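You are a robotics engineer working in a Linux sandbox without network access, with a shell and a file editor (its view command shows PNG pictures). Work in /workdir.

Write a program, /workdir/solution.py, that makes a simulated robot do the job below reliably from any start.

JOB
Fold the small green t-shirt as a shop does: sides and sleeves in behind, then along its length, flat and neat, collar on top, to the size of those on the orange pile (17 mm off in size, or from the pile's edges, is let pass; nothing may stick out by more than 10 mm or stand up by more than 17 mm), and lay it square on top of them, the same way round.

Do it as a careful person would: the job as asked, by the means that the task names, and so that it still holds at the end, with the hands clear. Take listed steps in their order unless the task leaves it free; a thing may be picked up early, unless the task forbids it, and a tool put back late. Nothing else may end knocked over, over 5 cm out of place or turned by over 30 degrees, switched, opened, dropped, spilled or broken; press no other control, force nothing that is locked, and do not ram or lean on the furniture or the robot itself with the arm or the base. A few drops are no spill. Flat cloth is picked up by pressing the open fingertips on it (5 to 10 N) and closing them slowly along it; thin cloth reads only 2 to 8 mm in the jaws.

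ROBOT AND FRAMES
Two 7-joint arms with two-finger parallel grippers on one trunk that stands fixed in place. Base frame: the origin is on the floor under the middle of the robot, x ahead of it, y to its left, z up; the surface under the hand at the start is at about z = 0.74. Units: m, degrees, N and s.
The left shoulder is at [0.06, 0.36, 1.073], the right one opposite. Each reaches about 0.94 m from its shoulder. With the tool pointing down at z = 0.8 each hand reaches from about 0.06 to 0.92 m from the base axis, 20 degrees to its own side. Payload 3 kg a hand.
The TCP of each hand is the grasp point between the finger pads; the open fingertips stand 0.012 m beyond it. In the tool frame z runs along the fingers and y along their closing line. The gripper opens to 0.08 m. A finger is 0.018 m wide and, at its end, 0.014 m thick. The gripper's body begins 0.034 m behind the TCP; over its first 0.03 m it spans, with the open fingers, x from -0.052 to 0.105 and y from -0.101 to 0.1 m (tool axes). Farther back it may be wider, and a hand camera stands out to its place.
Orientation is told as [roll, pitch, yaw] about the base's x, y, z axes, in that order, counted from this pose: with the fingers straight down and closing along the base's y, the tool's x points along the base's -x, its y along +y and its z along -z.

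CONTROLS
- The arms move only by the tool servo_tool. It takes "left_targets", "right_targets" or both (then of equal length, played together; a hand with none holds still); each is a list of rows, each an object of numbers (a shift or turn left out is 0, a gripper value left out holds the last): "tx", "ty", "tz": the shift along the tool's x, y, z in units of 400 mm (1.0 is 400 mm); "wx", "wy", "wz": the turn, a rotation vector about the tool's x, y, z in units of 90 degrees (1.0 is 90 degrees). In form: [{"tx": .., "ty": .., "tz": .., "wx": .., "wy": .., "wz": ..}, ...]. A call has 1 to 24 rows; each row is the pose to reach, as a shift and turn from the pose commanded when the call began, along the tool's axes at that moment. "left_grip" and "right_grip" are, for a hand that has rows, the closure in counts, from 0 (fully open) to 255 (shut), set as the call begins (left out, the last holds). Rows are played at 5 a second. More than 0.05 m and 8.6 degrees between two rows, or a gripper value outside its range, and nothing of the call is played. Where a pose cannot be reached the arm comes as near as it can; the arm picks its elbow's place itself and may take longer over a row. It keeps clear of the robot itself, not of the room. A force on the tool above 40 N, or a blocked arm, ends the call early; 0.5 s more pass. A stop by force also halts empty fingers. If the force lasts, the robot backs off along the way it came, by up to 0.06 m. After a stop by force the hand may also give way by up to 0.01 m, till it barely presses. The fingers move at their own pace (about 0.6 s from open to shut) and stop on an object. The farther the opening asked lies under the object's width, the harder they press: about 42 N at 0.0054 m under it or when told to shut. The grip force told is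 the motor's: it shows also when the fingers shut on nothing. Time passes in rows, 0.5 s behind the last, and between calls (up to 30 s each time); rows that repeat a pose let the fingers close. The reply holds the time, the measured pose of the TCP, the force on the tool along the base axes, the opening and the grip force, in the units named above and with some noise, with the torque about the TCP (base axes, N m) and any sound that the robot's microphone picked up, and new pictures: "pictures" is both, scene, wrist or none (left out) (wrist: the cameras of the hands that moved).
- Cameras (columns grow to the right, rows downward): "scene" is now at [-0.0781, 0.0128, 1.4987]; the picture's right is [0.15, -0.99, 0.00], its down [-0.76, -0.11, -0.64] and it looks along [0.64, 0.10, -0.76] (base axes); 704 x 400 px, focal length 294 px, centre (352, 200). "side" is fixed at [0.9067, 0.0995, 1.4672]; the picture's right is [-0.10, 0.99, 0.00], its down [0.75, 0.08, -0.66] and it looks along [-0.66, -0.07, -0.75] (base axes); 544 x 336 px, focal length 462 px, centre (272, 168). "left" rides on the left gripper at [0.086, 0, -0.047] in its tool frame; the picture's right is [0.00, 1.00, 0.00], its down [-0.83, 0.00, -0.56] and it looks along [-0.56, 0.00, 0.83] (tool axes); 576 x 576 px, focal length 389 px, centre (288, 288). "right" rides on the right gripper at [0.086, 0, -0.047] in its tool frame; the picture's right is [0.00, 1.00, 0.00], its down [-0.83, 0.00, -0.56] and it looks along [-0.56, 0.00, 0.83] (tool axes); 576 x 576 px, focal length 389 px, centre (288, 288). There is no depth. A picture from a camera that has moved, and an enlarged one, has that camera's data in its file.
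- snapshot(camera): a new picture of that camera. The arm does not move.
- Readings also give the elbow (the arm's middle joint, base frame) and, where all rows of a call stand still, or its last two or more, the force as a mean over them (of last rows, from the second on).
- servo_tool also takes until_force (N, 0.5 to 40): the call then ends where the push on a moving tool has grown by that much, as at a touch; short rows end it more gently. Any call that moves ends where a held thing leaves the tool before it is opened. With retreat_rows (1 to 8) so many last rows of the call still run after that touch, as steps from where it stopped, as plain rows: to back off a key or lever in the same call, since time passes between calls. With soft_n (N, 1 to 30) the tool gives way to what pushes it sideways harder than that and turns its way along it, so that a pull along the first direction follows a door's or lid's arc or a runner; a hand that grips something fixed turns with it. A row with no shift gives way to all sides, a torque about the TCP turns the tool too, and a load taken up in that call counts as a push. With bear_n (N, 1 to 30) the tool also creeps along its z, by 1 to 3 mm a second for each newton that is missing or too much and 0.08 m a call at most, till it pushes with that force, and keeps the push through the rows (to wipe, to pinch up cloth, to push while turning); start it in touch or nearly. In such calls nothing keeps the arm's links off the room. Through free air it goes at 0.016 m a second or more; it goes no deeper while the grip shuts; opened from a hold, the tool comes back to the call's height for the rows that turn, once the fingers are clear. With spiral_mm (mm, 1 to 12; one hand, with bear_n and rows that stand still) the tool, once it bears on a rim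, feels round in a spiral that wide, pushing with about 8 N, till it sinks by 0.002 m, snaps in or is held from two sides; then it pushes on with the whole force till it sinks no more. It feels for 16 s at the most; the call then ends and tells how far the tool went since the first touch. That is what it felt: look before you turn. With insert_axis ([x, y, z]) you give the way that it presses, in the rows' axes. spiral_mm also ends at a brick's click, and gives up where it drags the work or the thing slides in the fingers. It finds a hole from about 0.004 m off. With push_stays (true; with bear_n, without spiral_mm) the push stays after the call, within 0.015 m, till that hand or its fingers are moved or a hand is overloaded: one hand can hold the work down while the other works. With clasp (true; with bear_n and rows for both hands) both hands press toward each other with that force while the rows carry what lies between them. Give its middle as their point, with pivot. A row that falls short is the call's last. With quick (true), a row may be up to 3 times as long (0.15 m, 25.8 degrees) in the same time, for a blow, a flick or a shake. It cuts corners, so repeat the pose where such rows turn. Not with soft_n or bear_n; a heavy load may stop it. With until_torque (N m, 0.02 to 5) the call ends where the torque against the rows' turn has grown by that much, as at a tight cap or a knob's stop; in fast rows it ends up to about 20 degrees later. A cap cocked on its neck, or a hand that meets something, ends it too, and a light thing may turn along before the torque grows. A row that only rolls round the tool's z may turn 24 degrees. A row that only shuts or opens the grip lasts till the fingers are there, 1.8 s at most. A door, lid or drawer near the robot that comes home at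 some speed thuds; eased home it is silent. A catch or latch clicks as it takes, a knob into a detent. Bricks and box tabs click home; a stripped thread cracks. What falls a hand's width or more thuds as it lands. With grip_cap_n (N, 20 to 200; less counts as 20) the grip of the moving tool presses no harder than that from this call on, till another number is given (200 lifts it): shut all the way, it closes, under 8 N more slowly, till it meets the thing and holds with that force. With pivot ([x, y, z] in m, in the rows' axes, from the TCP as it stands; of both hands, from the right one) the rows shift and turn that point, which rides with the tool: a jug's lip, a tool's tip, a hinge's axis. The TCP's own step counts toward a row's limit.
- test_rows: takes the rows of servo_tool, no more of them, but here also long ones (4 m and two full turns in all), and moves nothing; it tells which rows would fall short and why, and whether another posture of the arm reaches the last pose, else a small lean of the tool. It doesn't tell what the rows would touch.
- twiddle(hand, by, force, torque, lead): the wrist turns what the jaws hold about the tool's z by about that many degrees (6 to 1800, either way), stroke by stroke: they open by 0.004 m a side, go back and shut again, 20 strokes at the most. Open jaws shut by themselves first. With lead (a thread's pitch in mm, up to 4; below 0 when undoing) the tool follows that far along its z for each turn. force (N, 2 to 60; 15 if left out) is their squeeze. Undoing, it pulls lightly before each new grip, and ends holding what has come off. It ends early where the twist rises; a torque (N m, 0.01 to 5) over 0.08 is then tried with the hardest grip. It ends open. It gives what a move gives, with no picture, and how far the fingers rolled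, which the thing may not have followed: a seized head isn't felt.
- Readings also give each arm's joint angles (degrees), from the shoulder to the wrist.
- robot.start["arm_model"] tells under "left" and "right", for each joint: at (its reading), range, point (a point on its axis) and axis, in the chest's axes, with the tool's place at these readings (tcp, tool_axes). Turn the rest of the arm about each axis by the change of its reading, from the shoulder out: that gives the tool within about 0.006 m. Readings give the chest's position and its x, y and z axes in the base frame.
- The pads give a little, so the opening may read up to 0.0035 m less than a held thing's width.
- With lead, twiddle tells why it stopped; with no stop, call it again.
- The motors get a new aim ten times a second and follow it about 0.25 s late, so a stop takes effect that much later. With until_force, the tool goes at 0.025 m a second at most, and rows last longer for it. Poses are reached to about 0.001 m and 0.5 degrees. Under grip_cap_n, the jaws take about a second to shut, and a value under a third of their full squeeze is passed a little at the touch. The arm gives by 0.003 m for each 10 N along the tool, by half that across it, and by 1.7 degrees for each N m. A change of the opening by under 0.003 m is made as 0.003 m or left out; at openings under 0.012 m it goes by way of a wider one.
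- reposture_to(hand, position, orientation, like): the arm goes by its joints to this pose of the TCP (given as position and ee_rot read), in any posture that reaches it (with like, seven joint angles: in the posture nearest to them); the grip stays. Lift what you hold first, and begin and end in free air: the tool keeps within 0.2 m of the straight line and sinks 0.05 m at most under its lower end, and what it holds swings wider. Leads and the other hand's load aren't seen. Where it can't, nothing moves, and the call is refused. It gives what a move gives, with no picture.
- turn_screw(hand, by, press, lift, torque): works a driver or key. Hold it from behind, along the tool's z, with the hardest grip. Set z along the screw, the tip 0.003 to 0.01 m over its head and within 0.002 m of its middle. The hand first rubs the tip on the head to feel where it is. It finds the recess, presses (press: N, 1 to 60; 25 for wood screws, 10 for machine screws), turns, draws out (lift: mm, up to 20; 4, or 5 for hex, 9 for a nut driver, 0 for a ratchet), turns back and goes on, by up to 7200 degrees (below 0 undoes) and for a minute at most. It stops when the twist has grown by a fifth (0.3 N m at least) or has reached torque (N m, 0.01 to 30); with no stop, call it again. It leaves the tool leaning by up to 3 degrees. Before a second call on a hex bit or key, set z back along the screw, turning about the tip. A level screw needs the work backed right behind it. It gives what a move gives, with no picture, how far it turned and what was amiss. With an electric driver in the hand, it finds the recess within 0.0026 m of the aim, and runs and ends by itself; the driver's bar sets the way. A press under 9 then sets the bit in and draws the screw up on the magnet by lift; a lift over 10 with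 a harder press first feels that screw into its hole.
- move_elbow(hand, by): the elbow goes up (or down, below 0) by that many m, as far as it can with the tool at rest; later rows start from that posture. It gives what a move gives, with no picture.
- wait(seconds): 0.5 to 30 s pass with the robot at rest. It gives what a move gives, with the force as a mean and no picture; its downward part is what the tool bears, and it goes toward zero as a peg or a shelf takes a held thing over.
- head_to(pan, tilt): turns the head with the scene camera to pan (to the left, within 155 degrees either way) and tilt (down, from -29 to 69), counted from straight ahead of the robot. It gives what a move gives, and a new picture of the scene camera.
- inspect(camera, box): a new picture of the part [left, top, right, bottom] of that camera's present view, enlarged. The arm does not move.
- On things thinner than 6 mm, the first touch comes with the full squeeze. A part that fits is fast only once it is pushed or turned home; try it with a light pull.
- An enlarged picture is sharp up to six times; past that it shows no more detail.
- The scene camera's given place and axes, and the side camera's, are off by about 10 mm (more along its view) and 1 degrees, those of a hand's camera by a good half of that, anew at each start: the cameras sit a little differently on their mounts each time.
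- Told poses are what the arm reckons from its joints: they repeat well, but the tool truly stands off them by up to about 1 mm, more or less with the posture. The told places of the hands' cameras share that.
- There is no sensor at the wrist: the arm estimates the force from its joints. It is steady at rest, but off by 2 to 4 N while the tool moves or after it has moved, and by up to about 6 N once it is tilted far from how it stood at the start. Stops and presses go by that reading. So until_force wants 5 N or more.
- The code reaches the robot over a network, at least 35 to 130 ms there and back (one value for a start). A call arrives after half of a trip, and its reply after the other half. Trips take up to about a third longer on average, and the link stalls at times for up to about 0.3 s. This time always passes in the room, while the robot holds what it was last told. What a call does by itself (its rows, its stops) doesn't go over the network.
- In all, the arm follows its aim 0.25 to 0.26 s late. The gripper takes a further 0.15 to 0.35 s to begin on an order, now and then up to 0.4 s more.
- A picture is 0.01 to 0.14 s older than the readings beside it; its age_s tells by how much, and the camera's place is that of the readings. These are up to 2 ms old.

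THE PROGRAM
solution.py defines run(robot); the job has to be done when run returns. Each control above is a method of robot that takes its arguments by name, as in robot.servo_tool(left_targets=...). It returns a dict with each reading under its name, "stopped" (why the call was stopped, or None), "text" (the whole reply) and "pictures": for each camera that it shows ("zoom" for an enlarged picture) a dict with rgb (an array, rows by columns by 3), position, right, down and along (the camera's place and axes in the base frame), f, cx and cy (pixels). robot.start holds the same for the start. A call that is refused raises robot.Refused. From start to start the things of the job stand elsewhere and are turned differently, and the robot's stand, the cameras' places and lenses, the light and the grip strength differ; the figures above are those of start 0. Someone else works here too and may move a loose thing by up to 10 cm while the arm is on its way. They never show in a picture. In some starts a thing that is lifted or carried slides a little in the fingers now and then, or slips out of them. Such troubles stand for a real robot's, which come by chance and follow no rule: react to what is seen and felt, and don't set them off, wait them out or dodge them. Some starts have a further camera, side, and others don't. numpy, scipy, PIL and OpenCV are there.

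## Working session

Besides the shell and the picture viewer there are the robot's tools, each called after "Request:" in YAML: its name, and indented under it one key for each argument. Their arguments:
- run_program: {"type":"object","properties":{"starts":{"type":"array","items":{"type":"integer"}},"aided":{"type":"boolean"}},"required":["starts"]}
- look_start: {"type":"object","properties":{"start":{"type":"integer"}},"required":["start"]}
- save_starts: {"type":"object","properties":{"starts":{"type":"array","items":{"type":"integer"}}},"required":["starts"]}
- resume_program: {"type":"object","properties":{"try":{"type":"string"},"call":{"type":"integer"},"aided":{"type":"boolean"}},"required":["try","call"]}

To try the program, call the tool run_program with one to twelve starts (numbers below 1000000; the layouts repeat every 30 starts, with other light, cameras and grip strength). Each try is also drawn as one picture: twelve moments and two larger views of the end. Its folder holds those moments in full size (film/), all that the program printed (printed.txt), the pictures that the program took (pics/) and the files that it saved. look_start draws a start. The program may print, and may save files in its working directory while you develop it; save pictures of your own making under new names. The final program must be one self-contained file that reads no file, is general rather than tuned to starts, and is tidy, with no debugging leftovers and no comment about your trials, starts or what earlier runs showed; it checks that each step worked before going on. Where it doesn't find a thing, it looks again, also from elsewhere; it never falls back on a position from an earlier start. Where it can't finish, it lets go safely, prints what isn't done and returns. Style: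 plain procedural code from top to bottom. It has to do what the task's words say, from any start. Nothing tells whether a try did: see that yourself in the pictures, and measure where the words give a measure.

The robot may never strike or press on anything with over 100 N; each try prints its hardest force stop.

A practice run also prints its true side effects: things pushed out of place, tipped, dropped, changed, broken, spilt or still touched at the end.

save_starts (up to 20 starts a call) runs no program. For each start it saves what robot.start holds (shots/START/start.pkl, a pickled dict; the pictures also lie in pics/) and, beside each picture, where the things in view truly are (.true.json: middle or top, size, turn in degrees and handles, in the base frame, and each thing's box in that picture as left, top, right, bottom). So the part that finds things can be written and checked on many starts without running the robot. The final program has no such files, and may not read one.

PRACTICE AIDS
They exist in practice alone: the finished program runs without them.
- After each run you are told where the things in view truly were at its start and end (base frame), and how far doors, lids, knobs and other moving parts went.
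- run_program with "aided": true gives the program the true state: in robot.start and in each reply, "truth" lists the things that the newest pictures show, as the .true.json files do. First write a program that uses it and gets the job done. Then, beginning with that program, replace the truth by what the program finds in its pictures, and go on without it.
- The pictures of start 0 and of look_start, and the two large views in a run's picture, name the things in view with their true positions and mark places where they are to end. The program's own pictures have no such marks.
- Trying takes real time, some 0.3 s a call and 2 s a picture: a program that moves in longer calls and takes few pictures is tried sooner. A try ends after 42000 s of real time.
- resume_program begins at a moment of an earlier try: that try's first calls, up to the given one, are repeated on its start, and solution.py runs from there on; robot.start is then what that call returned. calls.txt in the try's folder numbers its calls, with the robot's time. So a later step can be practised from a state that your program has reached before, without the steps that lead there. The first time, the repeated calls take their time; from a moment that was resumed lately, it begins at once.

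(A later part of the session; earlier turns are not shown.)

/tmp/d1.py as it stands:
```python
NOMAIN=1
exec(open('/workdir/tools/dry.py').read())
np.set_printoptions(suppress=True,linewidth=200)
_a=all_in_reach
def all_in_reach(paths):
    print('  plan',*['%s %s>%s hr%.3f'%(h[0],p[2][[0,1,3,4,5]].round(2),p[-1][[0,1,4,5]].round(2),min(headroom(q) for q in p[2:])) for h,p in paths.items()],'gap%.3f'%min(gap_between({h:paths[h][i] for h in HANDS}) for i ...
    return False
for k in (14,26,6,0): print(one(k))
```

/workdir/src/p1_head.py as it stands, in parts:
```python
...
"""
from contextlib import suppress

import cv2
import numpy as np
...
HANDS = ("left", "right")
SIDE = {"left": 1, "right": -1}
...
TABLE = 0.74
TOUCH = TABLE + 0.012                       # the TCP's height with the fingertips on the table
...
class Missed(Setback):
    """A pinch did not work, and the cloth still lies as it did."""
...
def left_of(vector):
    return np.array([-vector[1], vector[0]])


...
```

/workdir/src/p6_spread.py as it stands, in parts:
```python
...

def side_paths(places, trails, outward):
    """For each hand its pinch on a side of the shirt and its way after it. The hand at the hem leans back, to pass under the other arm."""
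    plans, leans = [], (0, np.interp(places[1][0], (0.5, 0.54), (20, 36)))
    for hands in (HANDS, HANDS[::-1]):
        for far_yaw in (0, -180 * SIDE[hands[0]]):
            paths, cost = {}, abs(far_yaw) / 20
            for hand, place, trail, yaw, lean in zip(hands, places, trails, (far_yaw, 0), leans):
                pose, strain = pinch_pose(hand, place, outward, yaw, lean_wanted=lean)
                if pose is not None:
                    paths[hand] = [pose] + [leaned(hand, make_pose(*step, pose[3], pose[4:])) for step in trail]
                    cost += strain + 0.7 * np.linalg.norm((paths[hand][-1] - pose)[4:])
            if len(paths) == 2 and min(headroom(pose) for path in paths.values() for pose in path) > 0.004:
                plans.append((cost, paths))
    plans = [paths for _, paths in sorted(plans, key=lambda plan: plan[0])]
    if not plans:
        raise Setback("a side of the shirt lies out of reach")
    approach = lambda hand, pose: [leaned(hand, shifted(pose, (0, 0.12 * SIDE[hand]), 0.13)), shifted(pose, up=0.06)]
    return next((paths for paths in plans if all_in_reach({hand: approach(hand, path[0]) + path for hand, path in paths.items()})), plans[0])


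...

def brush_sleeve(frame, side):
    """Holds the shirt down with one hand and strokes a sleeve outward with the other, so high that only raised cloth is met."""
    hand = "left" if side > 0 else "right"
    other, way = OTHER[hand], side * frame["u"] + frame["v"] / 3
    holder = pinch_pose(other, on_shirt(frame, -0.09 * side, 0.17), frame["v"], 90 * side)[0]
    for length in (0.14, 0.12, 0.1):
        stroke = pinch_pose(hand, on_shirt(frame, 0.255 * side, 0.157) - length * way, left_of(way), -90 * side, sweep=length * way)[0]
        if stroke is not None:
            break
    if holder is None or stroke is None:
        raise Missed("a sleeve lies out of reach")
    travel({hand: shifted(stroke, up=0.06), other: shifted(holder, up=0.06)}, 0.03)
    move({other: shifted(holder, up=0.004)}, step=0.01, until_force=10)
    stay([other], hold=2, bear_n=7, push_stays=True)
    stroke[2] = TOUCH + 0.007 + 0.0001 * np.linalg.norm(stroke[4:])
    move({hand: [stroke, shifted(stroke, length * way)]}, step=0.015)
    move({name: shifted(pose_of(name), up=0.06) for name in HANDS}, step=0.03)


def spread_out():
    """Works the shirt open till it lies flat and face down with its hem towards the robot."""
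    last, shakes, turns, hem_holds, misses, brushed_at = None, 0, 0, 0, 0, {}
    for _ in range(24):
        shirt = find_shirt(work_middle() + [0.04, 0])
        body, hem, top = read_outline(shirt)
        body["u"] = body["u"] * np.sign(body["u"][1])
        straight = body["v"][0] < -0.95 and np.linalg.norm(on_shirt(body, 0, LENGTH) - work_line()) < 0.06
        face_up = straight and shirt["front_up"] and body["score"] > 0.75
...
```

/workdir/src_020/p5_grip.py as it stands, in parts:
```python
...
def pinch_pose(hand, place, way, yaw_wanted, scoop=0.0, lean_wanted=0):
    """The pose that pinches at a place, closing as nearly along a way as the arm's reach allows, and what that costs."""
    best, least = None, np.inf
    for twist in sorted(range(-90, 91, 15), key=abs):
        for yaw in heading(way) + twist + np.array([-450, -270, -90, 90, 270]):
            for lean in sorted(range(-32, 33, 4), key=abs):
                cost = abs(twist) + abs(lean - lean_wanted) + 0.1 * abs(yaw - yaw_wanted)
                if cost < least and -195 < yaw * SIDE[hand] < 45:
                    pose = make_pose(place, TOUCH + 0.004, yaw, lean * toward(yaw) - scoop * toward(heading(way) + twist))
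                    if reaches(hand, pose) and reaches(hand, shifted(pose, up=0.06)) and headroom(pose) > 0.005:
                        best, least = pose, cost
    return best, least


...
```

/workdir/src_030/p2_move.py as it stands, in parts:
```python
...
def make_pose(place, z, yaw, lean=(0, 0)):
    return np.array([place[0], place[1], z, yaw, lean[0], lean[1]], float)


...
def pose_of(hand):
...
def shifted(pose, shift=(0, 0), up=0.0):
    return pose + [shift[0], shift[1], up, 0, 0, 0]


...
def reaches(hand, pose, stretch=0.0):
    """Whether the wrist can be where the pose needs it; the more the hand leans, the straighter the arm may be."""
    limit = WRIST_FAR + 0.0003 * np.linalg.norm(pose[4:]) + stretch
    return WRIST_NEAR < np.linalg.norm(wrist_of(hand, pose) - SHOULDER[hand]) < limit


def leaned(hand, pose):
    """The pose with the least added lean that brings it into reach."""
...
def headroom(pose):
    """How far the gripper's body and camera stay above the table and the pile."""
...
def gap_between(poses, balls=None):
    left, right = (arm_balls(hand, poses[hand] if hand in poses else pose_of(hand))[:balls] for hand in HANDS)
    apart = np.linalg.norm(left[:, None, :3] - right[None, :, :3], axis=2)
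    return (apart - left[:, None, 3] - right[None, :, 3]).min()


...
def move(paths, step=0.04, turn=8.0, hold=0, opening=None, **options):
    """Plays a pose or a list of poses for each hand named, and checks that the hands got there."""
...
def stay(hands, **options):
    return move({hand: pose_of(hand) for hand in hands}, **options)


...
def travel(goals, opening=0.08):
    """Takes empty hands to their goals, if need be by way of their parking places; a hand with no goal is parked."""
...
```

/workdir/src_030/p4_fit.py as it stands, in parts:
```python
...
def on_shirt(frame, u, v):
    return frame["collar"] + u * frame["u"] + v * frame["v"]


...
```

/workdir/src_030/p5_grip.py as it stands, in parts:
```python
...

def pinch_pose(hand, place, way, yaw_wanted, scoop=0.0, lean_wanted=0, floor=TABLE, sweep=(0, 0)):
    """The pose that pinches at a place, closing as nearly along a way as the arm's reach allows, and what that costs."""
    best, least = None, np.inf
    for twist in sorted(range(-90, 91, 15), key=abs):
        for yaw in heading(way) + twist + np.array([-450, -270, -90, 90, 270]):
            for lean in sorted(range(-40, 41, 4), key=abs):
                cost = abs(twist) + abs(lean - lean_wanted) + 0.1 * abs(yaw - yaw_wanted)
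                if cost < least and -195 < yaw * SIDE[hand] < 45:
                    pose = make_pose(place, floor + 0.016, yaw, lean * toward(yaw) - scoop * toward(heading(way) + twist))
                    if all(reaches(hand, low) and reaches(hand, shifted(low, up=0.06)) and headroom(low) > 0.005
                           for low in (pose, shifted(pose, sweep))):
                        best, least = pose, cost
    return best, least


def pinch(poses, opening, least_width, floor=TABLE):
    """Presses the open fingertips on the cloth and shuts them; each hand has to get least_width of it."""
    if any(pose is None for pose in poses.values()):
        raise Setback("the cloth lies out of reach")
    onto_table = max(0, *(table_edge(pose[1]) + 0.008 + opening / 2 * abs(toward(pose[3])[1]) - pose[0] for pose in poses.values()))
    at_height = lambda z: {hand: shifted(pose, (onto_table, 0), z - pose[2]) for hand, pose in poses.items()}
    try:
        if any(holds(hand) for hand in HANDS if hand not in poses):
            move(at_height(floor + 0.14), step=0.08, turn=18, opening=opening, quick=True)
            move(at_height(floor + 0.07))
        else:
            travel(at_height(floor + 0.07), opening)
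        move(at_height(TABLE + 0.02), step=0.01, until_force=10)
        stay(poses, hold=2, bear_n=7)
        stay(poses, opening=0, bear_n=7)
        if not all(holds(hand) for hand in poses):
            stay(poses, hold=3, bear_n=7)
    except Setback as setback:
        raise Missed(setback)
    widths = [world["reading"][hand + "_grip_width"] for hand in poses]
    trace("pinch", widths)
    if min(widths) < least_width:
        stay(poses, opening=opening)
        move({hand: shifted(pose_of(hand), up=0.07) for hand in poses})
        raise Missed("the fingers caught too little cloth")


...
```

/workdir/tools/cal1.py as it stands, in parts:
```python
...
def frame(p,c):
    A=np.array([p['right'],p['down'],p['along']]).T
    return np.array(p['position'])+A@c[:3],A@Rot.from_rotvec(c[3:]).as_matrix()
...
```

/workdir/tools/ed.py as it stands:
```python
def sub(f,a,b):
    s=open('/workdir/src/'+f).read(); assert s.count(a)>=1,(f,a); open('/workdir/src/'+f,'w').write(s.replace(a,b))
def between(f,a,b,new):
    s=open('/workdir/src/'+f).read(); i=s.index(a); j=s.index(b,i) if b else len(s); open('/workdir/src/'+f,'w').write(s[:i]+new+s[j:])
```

```bash
cd /workdir && python - <<'E'
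exec(open('/workdir/tools/ed.py').read())
sub('p5_grip.py',', floor=TABLE, sweep=(0, 0)):',', floor=TABLE):')
sub('p5_grip.py','''                    if all(reaches(hand, low) and reaches(hand, shifted(low, up=0.06)) and headroom(low) > 0.005
                           for low in (pose, shifted(pose, sweep))):
''','''                    if reaches(hand, pose) and reaches(hand, shifted(pose, up=0.06)) and headroom(pose) > 0.005:
''')
between('p6_spread.py','def brush_sleeve(','def spread_out(','''def sleeve_stroke(hand, frame):
    """The first and last pose of a stroke along the sleeve on the hand's side, so high that only raised cloth is met."""
    way, cuff = SIDE[hand] * frame["u"] + frame["v"] / 3, on_shirt(frame, 0.255 * SIDE[hand], 0.157)
    for length in (0.14, 0.12, 0.1):
        first = pinch_pose(hand, cuff - length * way, left_of(way), -90 * SIDE[hand])[0]
        if first is not None:
            stroke = np.array([first, leaned(hand, make_pose(cuff, first[2], first[3]))])
            stroke[:, 2] = TOUCH + 0.007 + 0.0001 * np.linalg.norm(stroke[:, 4:], axis=1)
            if min(headroom(pose) for pose in np.linspace(*stroke, 10)) > 0.003:
                return stroke
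    return None


def brush_sleeve(frame, side):
    """Holds the shirt down with one hand and strokes a sleeve outward with the other."""
    hand, other = HANDS[::side]
    holder = pinch_pose(other, on_shirt(frame, -0.09 * side, 0.17), frame["v"], 90 * side)[0]
    stroke = sleeve_stroke(hand, frame)
    if holder is None or stroke is None:
        raise Missed("a sleeve lies out of reach")
    travel({hand: shifted(stroke[0], up=0.06), other: shifted(holder, up=0.06)}, 0.03)
    move({other: shifted(holder, up=0.004)}, step=0.01, until_force=10)
    stay([other], hold=2, bear_n=7, push_stays=True)
    move({hand: stroke}, step=0.015)
    move({name: shifted(pose_of(name), up=0.06) for name in HANDS}, step=0.03)


''')
between('p6_spread.py','def side_paths(','    plans = [paths for','''def side_paths(places, trails, outward):
    """For each hand its pinch on a side of the shirt and its way after it.

    The hand at the hem leans back to pass under the other arm; turned half round, it can lean farther.
    """
    plans = []
    for hands, far_yaw, (near_yaw, near_lean) in product((HANDS, HANDS[::-1]), (0, 180), ((0, 20), (180, 40))):
        paths, cost = {}, far_yaw / 20 + near_yaw / 8
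        for hand, place, trail, yaw, lean in zip(hands, places, trails, (far_yaw, near_yaw), (0, near_lean)):
            pose, strain = pinch_pose(hand, place, outward, -yaw * SIDE[hand], lean_wanted=lean)
            if pose is not None:
                paths[hand] = [pose] + [leaned(hand, make_pose(*step, pose[3], pose[4:])) for step in trail]
                cost += strain + 0.7 * np.linalg.norm((paths[hand][-1] - pose)[4:])
        if len(paths) == 2 and min(headroom(pose) for path in paths.values() for pose in path) > 0.004:
            gap = min(gap_between(dict(zip(paths, poses))) for poses in zip(*paths.values()))
            plans.append((cost + 1000 * max(0, -gap), paths))
''')
sub('p1_head.py','from contextlib import suppress\n','from contextlib import suppress\nfrom itertools import product\n')
E
python tools/dry.py; python /tmp/d1.py | awk '!s[$0]++' | cut -c1-175 | head -36
```

```text
11 e0.42 wl[0.46 0.13] | brush-1: a sleeve lies out of reach  lean0
  plan l [   0.77   -0.09 -180.     32.      0.  ]>[ 0.77  0.22 32.    0.  ] hr0.017 r [ 0.56 -0.09  0.   20.    0.  ]>[ 0.56  0.22 20.    0.  ] hr0.012 gap-0.048
  plan l [   0.77   -0.09 -180.     32.      0.  ]>[ 0.77  0.22 32.    0.  ] hr0.017 r [  0.56  -0.09 180.   -20.     0.  ]>[  0.56   0.22 -10.87  10.62] hr0.012 gap-0.065
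  plan l [ 0.85  0.27  0.   12.    0.  ]>[ 0.84  0.03 26.76 -6.17] hr0.009 r [ 0.56  0.19  0.   20.    0.  ]>[ 0.56  0.09 20.    0.  ] hr0.012 gap-0.011
  plan l [   0.85    0.27 -180.     12.      0.  ]>[ 0.84  0.03 26.76 -6.17] hr0.033 r [ 0.56  0.19  0.   20.    0.  ]>[ 0.56  0.09 20.    0.  ] hr0.012 gap-0.011
  plan l [ 0.85  0.27  0.   12.    0.  ]>[ 0.84  0.03 26.76 -6.17] hr0.009 r [  0.56   0.19 180.    -8.     0.  ]>[ 0.56  0.09 -8.    0.  ] hr0.035 gap-0.059
  plan l [   0.85    0.27 -180.     12.      0.  ]>[ 0.84  0.03 26.76 -6.17] hr0.033 r [  0.56   0.19 180.    -8.     0.  ]>[ 0.56  0.09 -8.    0.  ] hr0.035 gap-0.059
  plan r [  0.85  -0.17 -15.    19.32  -5.18]>[ 0.8   0.05 29.81  0.65] hr0.009 l [ 0.56 -0.09  0.   20.    0.  ]>[ 0.56  0.05 20.    0.  ] hr0.012 gap0.026
  plan r [  0.85  -0.17 165.    19.32  -5.18]>[ 0.8   0.05 29.81  0.65] hr0.030 l [ 0.56 -0.09  0.   20.    0.  ]>[ 0.56  0.05 20.    0.  ] hr0.012 gap0.026
  plan r [  0.85  -0.17 -15.    19.32  -5.18]>[ 0.8   0.05 29.81  0.65] hr0.009 l [   0.56   -0.09 -180.    -20.     -0.  ]>[  0.56   0.05 -20.    -0.  ] hr0.012 gap-0.086
  plan r [  0.85  -0.17 165.    19.32  -5.18]>[ 0.8   0.05 29.81  0.65] hr0.030 l [   0.56   -0.09 -180.    -20.     -0.  ]>[  0.56   0.05 -20.    -0.  ] hr0.012 gap-0.086
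14 e0.52 wl[0.54 0.05]
  plan l [0.73 0.03 0.   0.   0.  ]>[0.73 0.34 0.   0.  ] hr0.050 r [ 0.48  0.03  0.   20.    0.  ]>[ 0.48  0.34 23.07  5.16] hr0.012 gap0.026
  plan l [   0.73    0.03 -180.     -0.      0.  ]>[0.73 0.34 0.   0.  ] hr0.050 r [ 0.48  0.03  0.   20.    0.  ]>[ 0.48  0.34 23.07  5.16] hr0.012 gap0.026
  plan l [0.73 0.03 0.   0.   0.  ]>[0.73 0.34 0.   0.  ] hr0.050 r [  0.48   0.03 180.   -20.     0.  ]>[ 0.48  0.34 -5.67 24.06] hr0.012 gap-0.065
  plan l [   0.73    0.03 -180.     -0.      0.  ]>[0.73 0.34 0.   0.  ] hr0.050 r [  0.48   0.03 180.   -20.     0.  ]>[ 0.48  0.34 -5.67 24.06] hr0.012 gap-0.065
  plan l [0.77 0.39 0.   0.   0.  ]>[0.77 0.15 0.   0.  ] hr0.050 r [ 0.48  0.31  0.   20.    0.  ]>[ 0.48  0.21 20.    0.  ] hr0.012 gap0.029
  plan l [   0.77    0.39 -180.     -0.     -0.  ]>[ 0.77  0.15  0.   -0.  ] hr0.050 r [ 0.48  0.31  0.   20.    0.  ]>[ 0.48  0.21 20.    0.  ] hr0.012 gap0.029
  plan l [  0.77  -0.05 -45.    14.14 -14.14]>[  0.77   0.18  14.14 -14.14] hr0.012 r [ 0.48  0.03  0.   20.    0.  ]>[ 0.48  0.17 20.    0.  ] hr0.012 gap0.031
  plan l [  0.77  -0.05 -45.    14.14 -14.14]>[  0.77   0.18  14.14 -14.14] hr0.012 r [  0.48   0.03 180.   -20.     0.  ]>[  0.48   0.17 -20.     0.  ] hr0.012 gap-0.050
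26 e0.42 wl[0.46 0.17]
  plan l [ 0.73 -0.09  0.   16.    0.  ]>[ 0.73  0.22 16.    0.  ] hr0.020 r [ 0.48 -0.09  0.   20.    0.  ]>[ 0.48  0.22 20.    0.  ] hr0.012 gap0.016
  plan l [   0.73   -0.09 -180.     16.      0.  ]>[ 0.73  0.22 16.    0.  ] hr0.034 r [ 0.48 -0.09  0.   20.    0.  ]>[ 0.48  0.22 20.    0.  ] hr0.012 gap0.016
  plan l [ 0.73 -0.09  0.   16.    0.  ]>[ 0.73  0.22 16.    0.  ] hr0.020 r [  0.48  -0.09 180.   -20.     0.  ]>[  0.48   0.22 -20.     0.  ] hr0.012 gap-0.053
  plan l [   0.73   -0.09 -180.     16.      0.  ]>[ 0.73  0.22 16.    0.  ] hr0.034 r [  0.48  -0.09 180.   -20.     0.  ]>[  0.48   0.22 -20.     0.  ] hr0.012 gap-0.053
  plan l [0.77 0.27 0.   0.   0.  ]>[ 0.77  0.03  5.45 -2.5 ] hr0.050 r [ 0.48  0.19  0.   20.    0.  ]>[ 0.48  0.09 20.    0.  ] hr0.012 gap0.030
  plan l [   0.77    0.27 -180.     -0.     -0.  ]>[ 0.77  0.03  5.45 -2.5 ] hr0.050 r [ 0.48  0.19  0.   20.    0.  ]>[ 0.48  0.09 20.    0.  ] hr0.012 gap0.030
  plan l [0.77 0.27 0.   0.   0.  ]>[ 0.77  0.03  5.45 -2.5 ] hr0.050 r [  0.48   0.19 180.   -20.     0.  ]>[  0.48   0.09 -20.     0.  ] hr0.012 gap-0.056
  plan l [   0.77    0.27 -180.     -0.     -0.  ]>[ 0.77  0.03  5.45 -2.5 ] hr0.050 r [  0.48   0.19 180.   -20.     0.  ]>[  0.48   0.09 -20.     0.  ] hr0.012 gap-0.056
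  plan r [ 0.77 -0.17  0.    0.    0.  ]>[ 0.77  0.06 17.25 10.12] hr0.030 l [ 0.48 -0.09  0.   20.    0.  ]>[ 0.48  0.05 20.    0.  ] hr0.012 gap0.085
  plan r [  0.77  -0.17 180.    -0.     0.  ]>[ 0.77  0.06 17.25 10.12] hr0.037 l [ 0.48 -0.09  0.   20.    0.  ]>[ 0.48  0.05 20.    0.  ] hr0.012 gap0.085
  plan r [ 0.77 -0.17  0.    0.    0.  ]>[ 0.77  0.06 17.25 10.12] hr0.030 l [   0.48   -0.09 -180.    -20.     -0.  ]>[  0.48   0.05 -20.    -0.  ] hr0.012 gap0.004
  plan r [  0.77  -0.17 180.    -0.     0.  ]>[ 0.77  0.06 17.25 10.12] hr0.037 l [   0.48   -0.09 -180.    -20.     -0.  ]>[  0.48   0.05 -20.    -0.  ] hr0.012 gap0.004
 6 e0.42 wl[0.46 0.05]
  plan l [ 0.73 -0.06  0.   12.    0.  ]>[ 0.73  0.25 12.    0.  ] hr0.027 r [ 0.44 -0.06  0.   20.    0.  ]>[ 0.44  0.25 20.    0.  ] hr0.012 gap0.041
  plan l [   0.73   -0.06 -180.     12.      0.  ]>[ 0.73  0.25 12.    0.  ] hr0.038 r [ 0.44 -0.06  0.   20.    0.  ]>[ 0.44  0.25 20.    0.  ] hr0.012 gap0.041
  plan l [ 0.73 -0.06  0.   12.    0.  ]>[ 0.73  0.25 12.    0.  ] hr0.027 r [  0.44  -0.06 180.   -20.     0.  ]>[  0.44   0.25 -20.     0.  ] hr0.012 gap-0.067
```

```bash
cd /workdir && wc -l src/*.py && cat build.sh && cat src/p1_head.py src/p2*.py
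```

```text
  105 src/p1_head.py
  190 src/p2_move.py
  186 src/p3_see.py
   66 src/p4_fit.py
  147 src/p5_grip.py
  242 src/p6_spread.py
  134 src/p7_fold.py
  231 src/p8_pile.py
   76 src/p9_main.py
 1377 total
#!/bin/bash
cd /workdir; cat src/p[1-9]_*.py dev/tail.py "$@" > solution.py; python -m pyflakes solution.py 2>/dev/null | head; python -c "import ast;ast.parse(open('solution.py').read())"; date
"""Fold the green t-shirt as a shop does and lay it on the orange pile.

The shirt is spread out face down, its sides and sleeves are folded in and its hem is folded up.
Both hands then take the packet by its fold and lay it, front up, on the pile. A pile that the left
hand cannot reach is slid nearer for that and slid back afterwards.

A pose is [x, y, z, yaw, lean x, lean y]; the lean tells where the fingers point, in degrees from
straight down. Places on the shirt are (u, v): u across it, v from the collar towards the hem.
"""
from contextlib import suppress
from itertools import product

import cv2
import numpy as np
from scipy.ndimage import gaussian_filter1d, grey_closing, map_coordinates, median_filter
from scipy.optimize import least_squares
from scipy.spatial import cKDTree
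from scipy.spatial.transform import Rotation

HANDS = ("left", "right")
SIDE = {"left": 1, "right": -1}
OTHER = {"left": "right", "right": "left"}
SHOULDER = {hand: np.array([0.06, 0.36 * SIDE[hand], 1.073]) for hand in HANDS}
PARK = {hand: np.array([0.40, 0.52 * SIDE[hand], 1.05, -60 * SIDE[hand], 0, 0]) for hand in HANDS}
PARK_JOINTS = [-25, -29, 0, 151, 0, 58, -85]
FINGERS_DOWN = np.diag([-1.0, 1.0, -1.0])
WRIST_NEAR, WRIST_FAR = 0.275, 0.685        # how far from its shoulder a wrist can be
CAMERA = np.array([0.086, 0.0, -0.047])     # a hand camera's place in the tool frame
CAMERA_LEAN = 34.0
BODY_CORNERS = np.array([[x, s * y, -0.034] for s in (1, -1)
                         for x, y in ((-0.052, 0.02), (-0.032, 0.1), (0.032, 0.1), (0.105, 0.02))])
HAND_BALLS = np.array([[0, y, -0.066, 0.035] for y in (-0.07, -0.035, 0, 0.035, 0.07)]
                      + [[0.086, 0, -0.05, 0.025], [-0.035, 0, -0.05, 0.02],
                         [0, 0, -0.13, 0.048], [0, 0, -0.2, 0.05], [0, 0, -0.27, 0.05]])

TABLE = 0.74
TOUCH = TABLE + 0.012                       # the TCP's height with the fingertips on the table
PILE_HEIGHT = 0.042
PILE_RIM = 0.0045                           # the pile's rounded rim, which does not show from above
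MAP_ORIGIN, MAP_SHAPE, CELL = np.array([0.1, -0.75]), (1100, 1500), 0.001

# One half of the flat shirt's outline, from the middle of the collar to the middle of the hem.
HALF_OUTLINE = np.array([[0, 0.013], [0.027, 0.009], [0.049, 0], [0.060, 0.012], [0.132, 0.043],
                         [0.245, 0.106], [0.196, 0.189], [0.158, 0.179], [0.153, 0.427], [0, 0.427]])
HALF_WIDTH, LENGTH = HALF_OUTLINE[-2]
SLEEVE_ROOM = 0.273                         # from the spread shirt's middle line to the pile

WIDTH_GAIN = 0.018                          # the packet grows this much wider when it is turned over
LENGTH_GAIN = 0.014                         # and this much longer
TAPER = 0.034                               # the hem end is folded this much narrower, to hide it under the front
SLEEVE_ALLOWANCE = (0.037, 0.051)           # cloth taken up by a fold and its pinch: at the first and second sleeve,
HEM_ALLOWANCE = 0.042                       # at a corner of the hem
LENGTH_ALLOWANCE = 0.011                    # and in the fold across the length
RELEASE_INSET = 0.037                       # how far inside the laid shirt's fold the fingers open

FAULTS = ("is off the pile's size or edges", "sticks out", "stands up")
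LIMITS = np.array([0.017, 0.010, 0.017])    # what the job lets pass
AIMS = np.array([0.014, 0.008, 0.015])      # what the first attempt is held to
ATTEMPTS = 5

world = {}


class Setback(Exception):
    """A step did not work; the hands let go and the job is taken up from what is seen."""


class FellShort(Setback):
    """A hand did not get to where it was sent."""


class Missed(Setback):
    """A pinch did not work, and the cloth still lies as it did."""


# ---------------------------------------------------------------- plane geometry

def unit(vector):
    return np.asarray(vector, float) / max(np.linalg.norm(vector), 1e-9)


def heading(vector):
    return np.degrees(np.arctan2(vector[1], vector[0]))


def toward(degrees):
    return np.array([np.cos(np.radians(degrees)), np.sin(np.radians(degrees))])


def left_of(vector):
    return np.array([-vector[1], vector[0]])


def wrap(degrees, middle=0.0):
    return (degrees - middle + 180) % 360 - 180 + middle


def as_complex(points):
    return points[..., 0] + 1j * points[..., 1]


def as_points(numbers):
    return np.stack([np.real(numbers), np.imag(numbers)], axis=-1)


# ---------------------------------------------------------------- moving the hands

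def make_pose(place, z, yaw, lean=(0, 0)):
    return np.array([place[0], place[1], z, yaw, lean[0], lean[1]], float)


def lean_rotation(lean):
    return Rotation.from_rotvec([lean[1], -lean[0], 0], degrees=True).as_matrix()


def tool_axes(pose):
    cos, sin = toward(pose[3])
    return lean_rotation(pose[4:]) @ np.array([[cos, -sin, 0], [sin, cos, 0], [0, 0, 1]]) @ FINGERS_DOWN


def pose_of(hand):
    reading = world["reading"]
    turn = Rotation.from_euler("xyz", reading[hand + "_ee_rot"], degrees=True).as_matrix()
    fingers = -turn[:, 2]
    lean = unit(fingers[:2]) * np.degrees(np.arccos(np.clip(-fingers[2], -1, 1)))
    yaw = heading((lean_rotation(lean).T @ turn)[:, 0])
    return np.array([*reading[hand + "_position"], wrap(yaw, world["yaw"][hand]), *lean])


def shifted(pose, shift=(0, 0), up=0.0):
    return pose + [shift[0], shift[1], up, 0, 0, 0]


def wrist_of(hand, pose):
    fingers = tool_axes(pose)[:, 2]
    flange = pose[:3] - 0.207 * fingers
    home = SHOULDER[hand] - flange
    return flange + 0.088 * unit(home - (home @ fingers) * fingers)


def reaches(hand, pose, stretch=0.0):
    """Whether the wrist can be where the pose needs it; the more the hand leans, the straighter the arm may be."""
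    limit = WRIST_FAR + 0.0003 * np.linalg.norm(pose[4:]) + stretch
    return WRIST_NEAR < np.linalg.norm(wrist_of(hand, pose) - SHOULDER[hand]) < limit


def leaned(hand, pose):
    """The pose with the least added lean that brings it into reach."""
    outward = pose[:2] - SHOULDER[hand][:2]
    way = unit(outward) if np.linalg.norm(outward) > 0.5 else np.array([-1.0, 0.0])
    for degrees in range(0, 76, 2):
        tried = pose + [0, 0, 0, 0, *(way * degrees)]
        if reaches(hand, tried):
            break
    return tried


def headroom(pose):
    """How far the gripper's body and camera stay above the table and the pile."""
    corners = pose[:3] + BODY_CORNERS @ tool_axes(pose).T
    floor = TABLE
    if world["pile"]:
        floor = floor + PILE_HEIGHT * (outside_pile(corners[:, :2]) < 0)
    return (corners[:, 2] - floor).min()


def arm_balls(hand, pose):
    """Balls (x, y, z, radius) that stand for the hand and the forearm."""
    wrist = wrist_of(hand, pose)
    line = wrist - SHOULDER[hand]
    span = np.linalg.norm(line)
    along = (0.327 ** 2 - 0.393 ** 2 + span ** 2) / (2 * span)
    upward = unit([0, 0, 1] - line * line[2] / span ** 2)
    elbow = SHOULDER[hand] + line * along / span + upward * np.sqrt(max(0.327 ** 2 - along ** 2, 0))
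    forearm = np.c_[np.linspace(wrist, elbow, 6), np.full(6, 0.05)]
    return np.vstack([np.c_[pose[:3] + HAND_BALLS[:, :3] @ tool_axes(pose).T, HAND_BALLS[:, 3]], forearm])


def gap_between(poses, balls=None):
    left, right = (arm_balls(hand, poses[hand] if hand in poses else pose_of(hand))[:balls] for hand in HANDS)
    apart = np.linalg.norm(left[:, None, :3] - right[None, :, :3], axis=2)
    return (apart - left[:, None, 3] - right[None, :, 3]).min()


def steps_along(paths, step, turn):
    """Cuts the hands' paths into steps that are played together."""
    paths = {hand: np.vstack([pose_of(hand), path]) for hand, path in paths.items()}
    steps = []
    for leg in range(len(next(iter(paths.values()))) - 1):
        changes = [path[leg + 1] - path[leg] for path in paths.values()]
        count = int(max(max(np.linalg.norm(c[:3]) / step, np.linalg.norm(c[3:]) / turn) for c in changes)) + 1
        for part in np.arange(1, count + 1) / count:
            steps.append({hand: path[leg] + part * (path[leg + 1] - path[leg]) for hand, path in paths.items()})
    return steps


def rows_for(start, poses):
    axes = tool_axes(start)
    return [dict(zip(("tx", "ty", "tz", "wx", "wy", "wz"), np.r_[
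        axes.T @ (pose[:3] - start[:3]) / 0.4, Rotation.from_matrix(axes.T @ tool_axes(pose)).as_rotvec(degrees=True) / 90].tolist()))
        for pose in poses]


def move(paths, step=0.04, turn=8.0, hold=0, opening=None, **options):
    """Plays a pose or a list of poses for each hand named, and checks that the hands got there."""
    steps = steps_along(paths, step, turn)
    steps += steps[-1:] * hold
    feeling = "until_force" in options or "bear_n" in options
    least_gap = min(0.0, gap_between({}, len(HAND_BALLS)) - 0.005)
    least_room = min(0.002, *(headroom(pose_of(hand)) - 0.002 for hand in paths))
    for poses in steps:
        if gap_between(poses, len(HAND_BALLS)) < least_gap:
            raise Setback("the hands would meet")
        if not feeling and min(headroom(pose) for pose in poses.values()) < least_room:
            raise Setback("a hand would strike the table or the pile")
    if opening is not None:
        options.update({hand + "_grip": int(round(255 * (1 - opening / 0.08))) for hand in paths})
    start = {hand: pose_of(hand) for hand in paths}
    for first in range(0, len(steps), 24):
        batch = steps[first:first + 24]
        for hand in paths:
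            options[hand + "_targets"] = rows_for(start[hand], [poses[hand] for poses in batch])
        try:
            reply = world["reading"] = world["robot"].servo_tool(**options)
        except world["robot"].Refused as refusal:
            raise Setback(f"a move was refused: {refusal}")
        for hand in paths:
            world["yaw"][hand] = min(batch, key=lambda poses: np.linalg.norm(
                np.r_[poses[hand][:3] - pose_of(hand)[:3], 0.1 * (tool_axes(poses[hand]) - tool_axes(pose_of(hand))).ravel()]))[hand][3]
        if reply["stopped"] and "until_force" in options:
            break
        if reply["stopped"]:
            raise Setback(f"a move was stopped: {reply['stopped']}")
        start = batch[-1]
        if not feeling and any(np.linalg.norm(pose_of(h)[:3] - start[h][:3]) > 0.02 for h in paths):
            raise FellShort("a hand fell short of its place")
    return reply


def stay(hands, **options):
    return move({hand: pose_of(hand) for hand in hands}, **options)


def free_paths(goals):
    """Paths through free air that keep the arms apart."""
    least_gap = min(0.03, gap_between({}) - 0.005, gap_between(goals) - 0.005)
    for spread in (0.0, 0.08, 0.16, 0.24):
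        paths = {}
        for hand, goal in goals.items():
            ends = [shifted(pose, (0, spread * SIDE[hand]), max(0.0, 0.88 - pose[2])) for pose in (pose_of(hand), goal)]
            paths[hand] = [leaned(hand, pose) for pose in np.linspace(*ends, 3)] + [goal]
        if all(gap_between(poses) > least_gap for poses in steps_along(paths, 0.05, 10)):
            break
    return paths


def travel(goals, opening=0.08):
    """Takes empty hands to their goals, if need be by way of their parking places; a hand with no goal is parked."""
    if max(elbow_swing(hand) for hand in goals) > 45:
        park()
    goals = {hand: goals.get(hand, PARK[hand]) for hand in HANDS}
    try:
        move(free_paths(goals), step=0.08, turn=18, opening=opening, quick=True)
    except Setback:
        park()
        move(free_paths(goals), opening=opening)


def park(hands=HANDS):
    """Parks the hands, nearer one first, and sets the elbows upright."""
    for hand in sorted(hands, key=lambda hand: pose_of(hand)[0]):
        with suppress(FellShort):
            move({hand: free_paths({hand: PARK[hand]})[hand]}, step=0.08, turn=18, opening=0.08, quick=True)
        try:
            world["reading"] = world["robot"].reposture_to(
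                hand=hand, position=PARK[hand][:3].tolist(), orientation=[0, 0, PARK[hand][3]], like=PARK_JOINTS)
            world["yaw"][hand] = PARK[hand][3]
        except world["robot"].Refused as refusal:
            print(f"The {hand} elbow stays as it is: {refusal}")


def elbow_swing(hand):
    first, _, third = world["reading"][hand + "_joint angles"][:3]
    return max(abs(third), abs(first - third) / 2)


def all_in_reach(paths):
    rows = {}
    for hand, path in paths.items():
        here = pose_of(hand)
        half_turned = make_pose(here, here[2], (here[3] + path[0][3]) / 2, here[4:])
        rows[hand + "_targets"] = rows_for(here, [half_turned] + path)
    return "every row is in reach" in world["robot"].test_rows(**rows)["text"]
```

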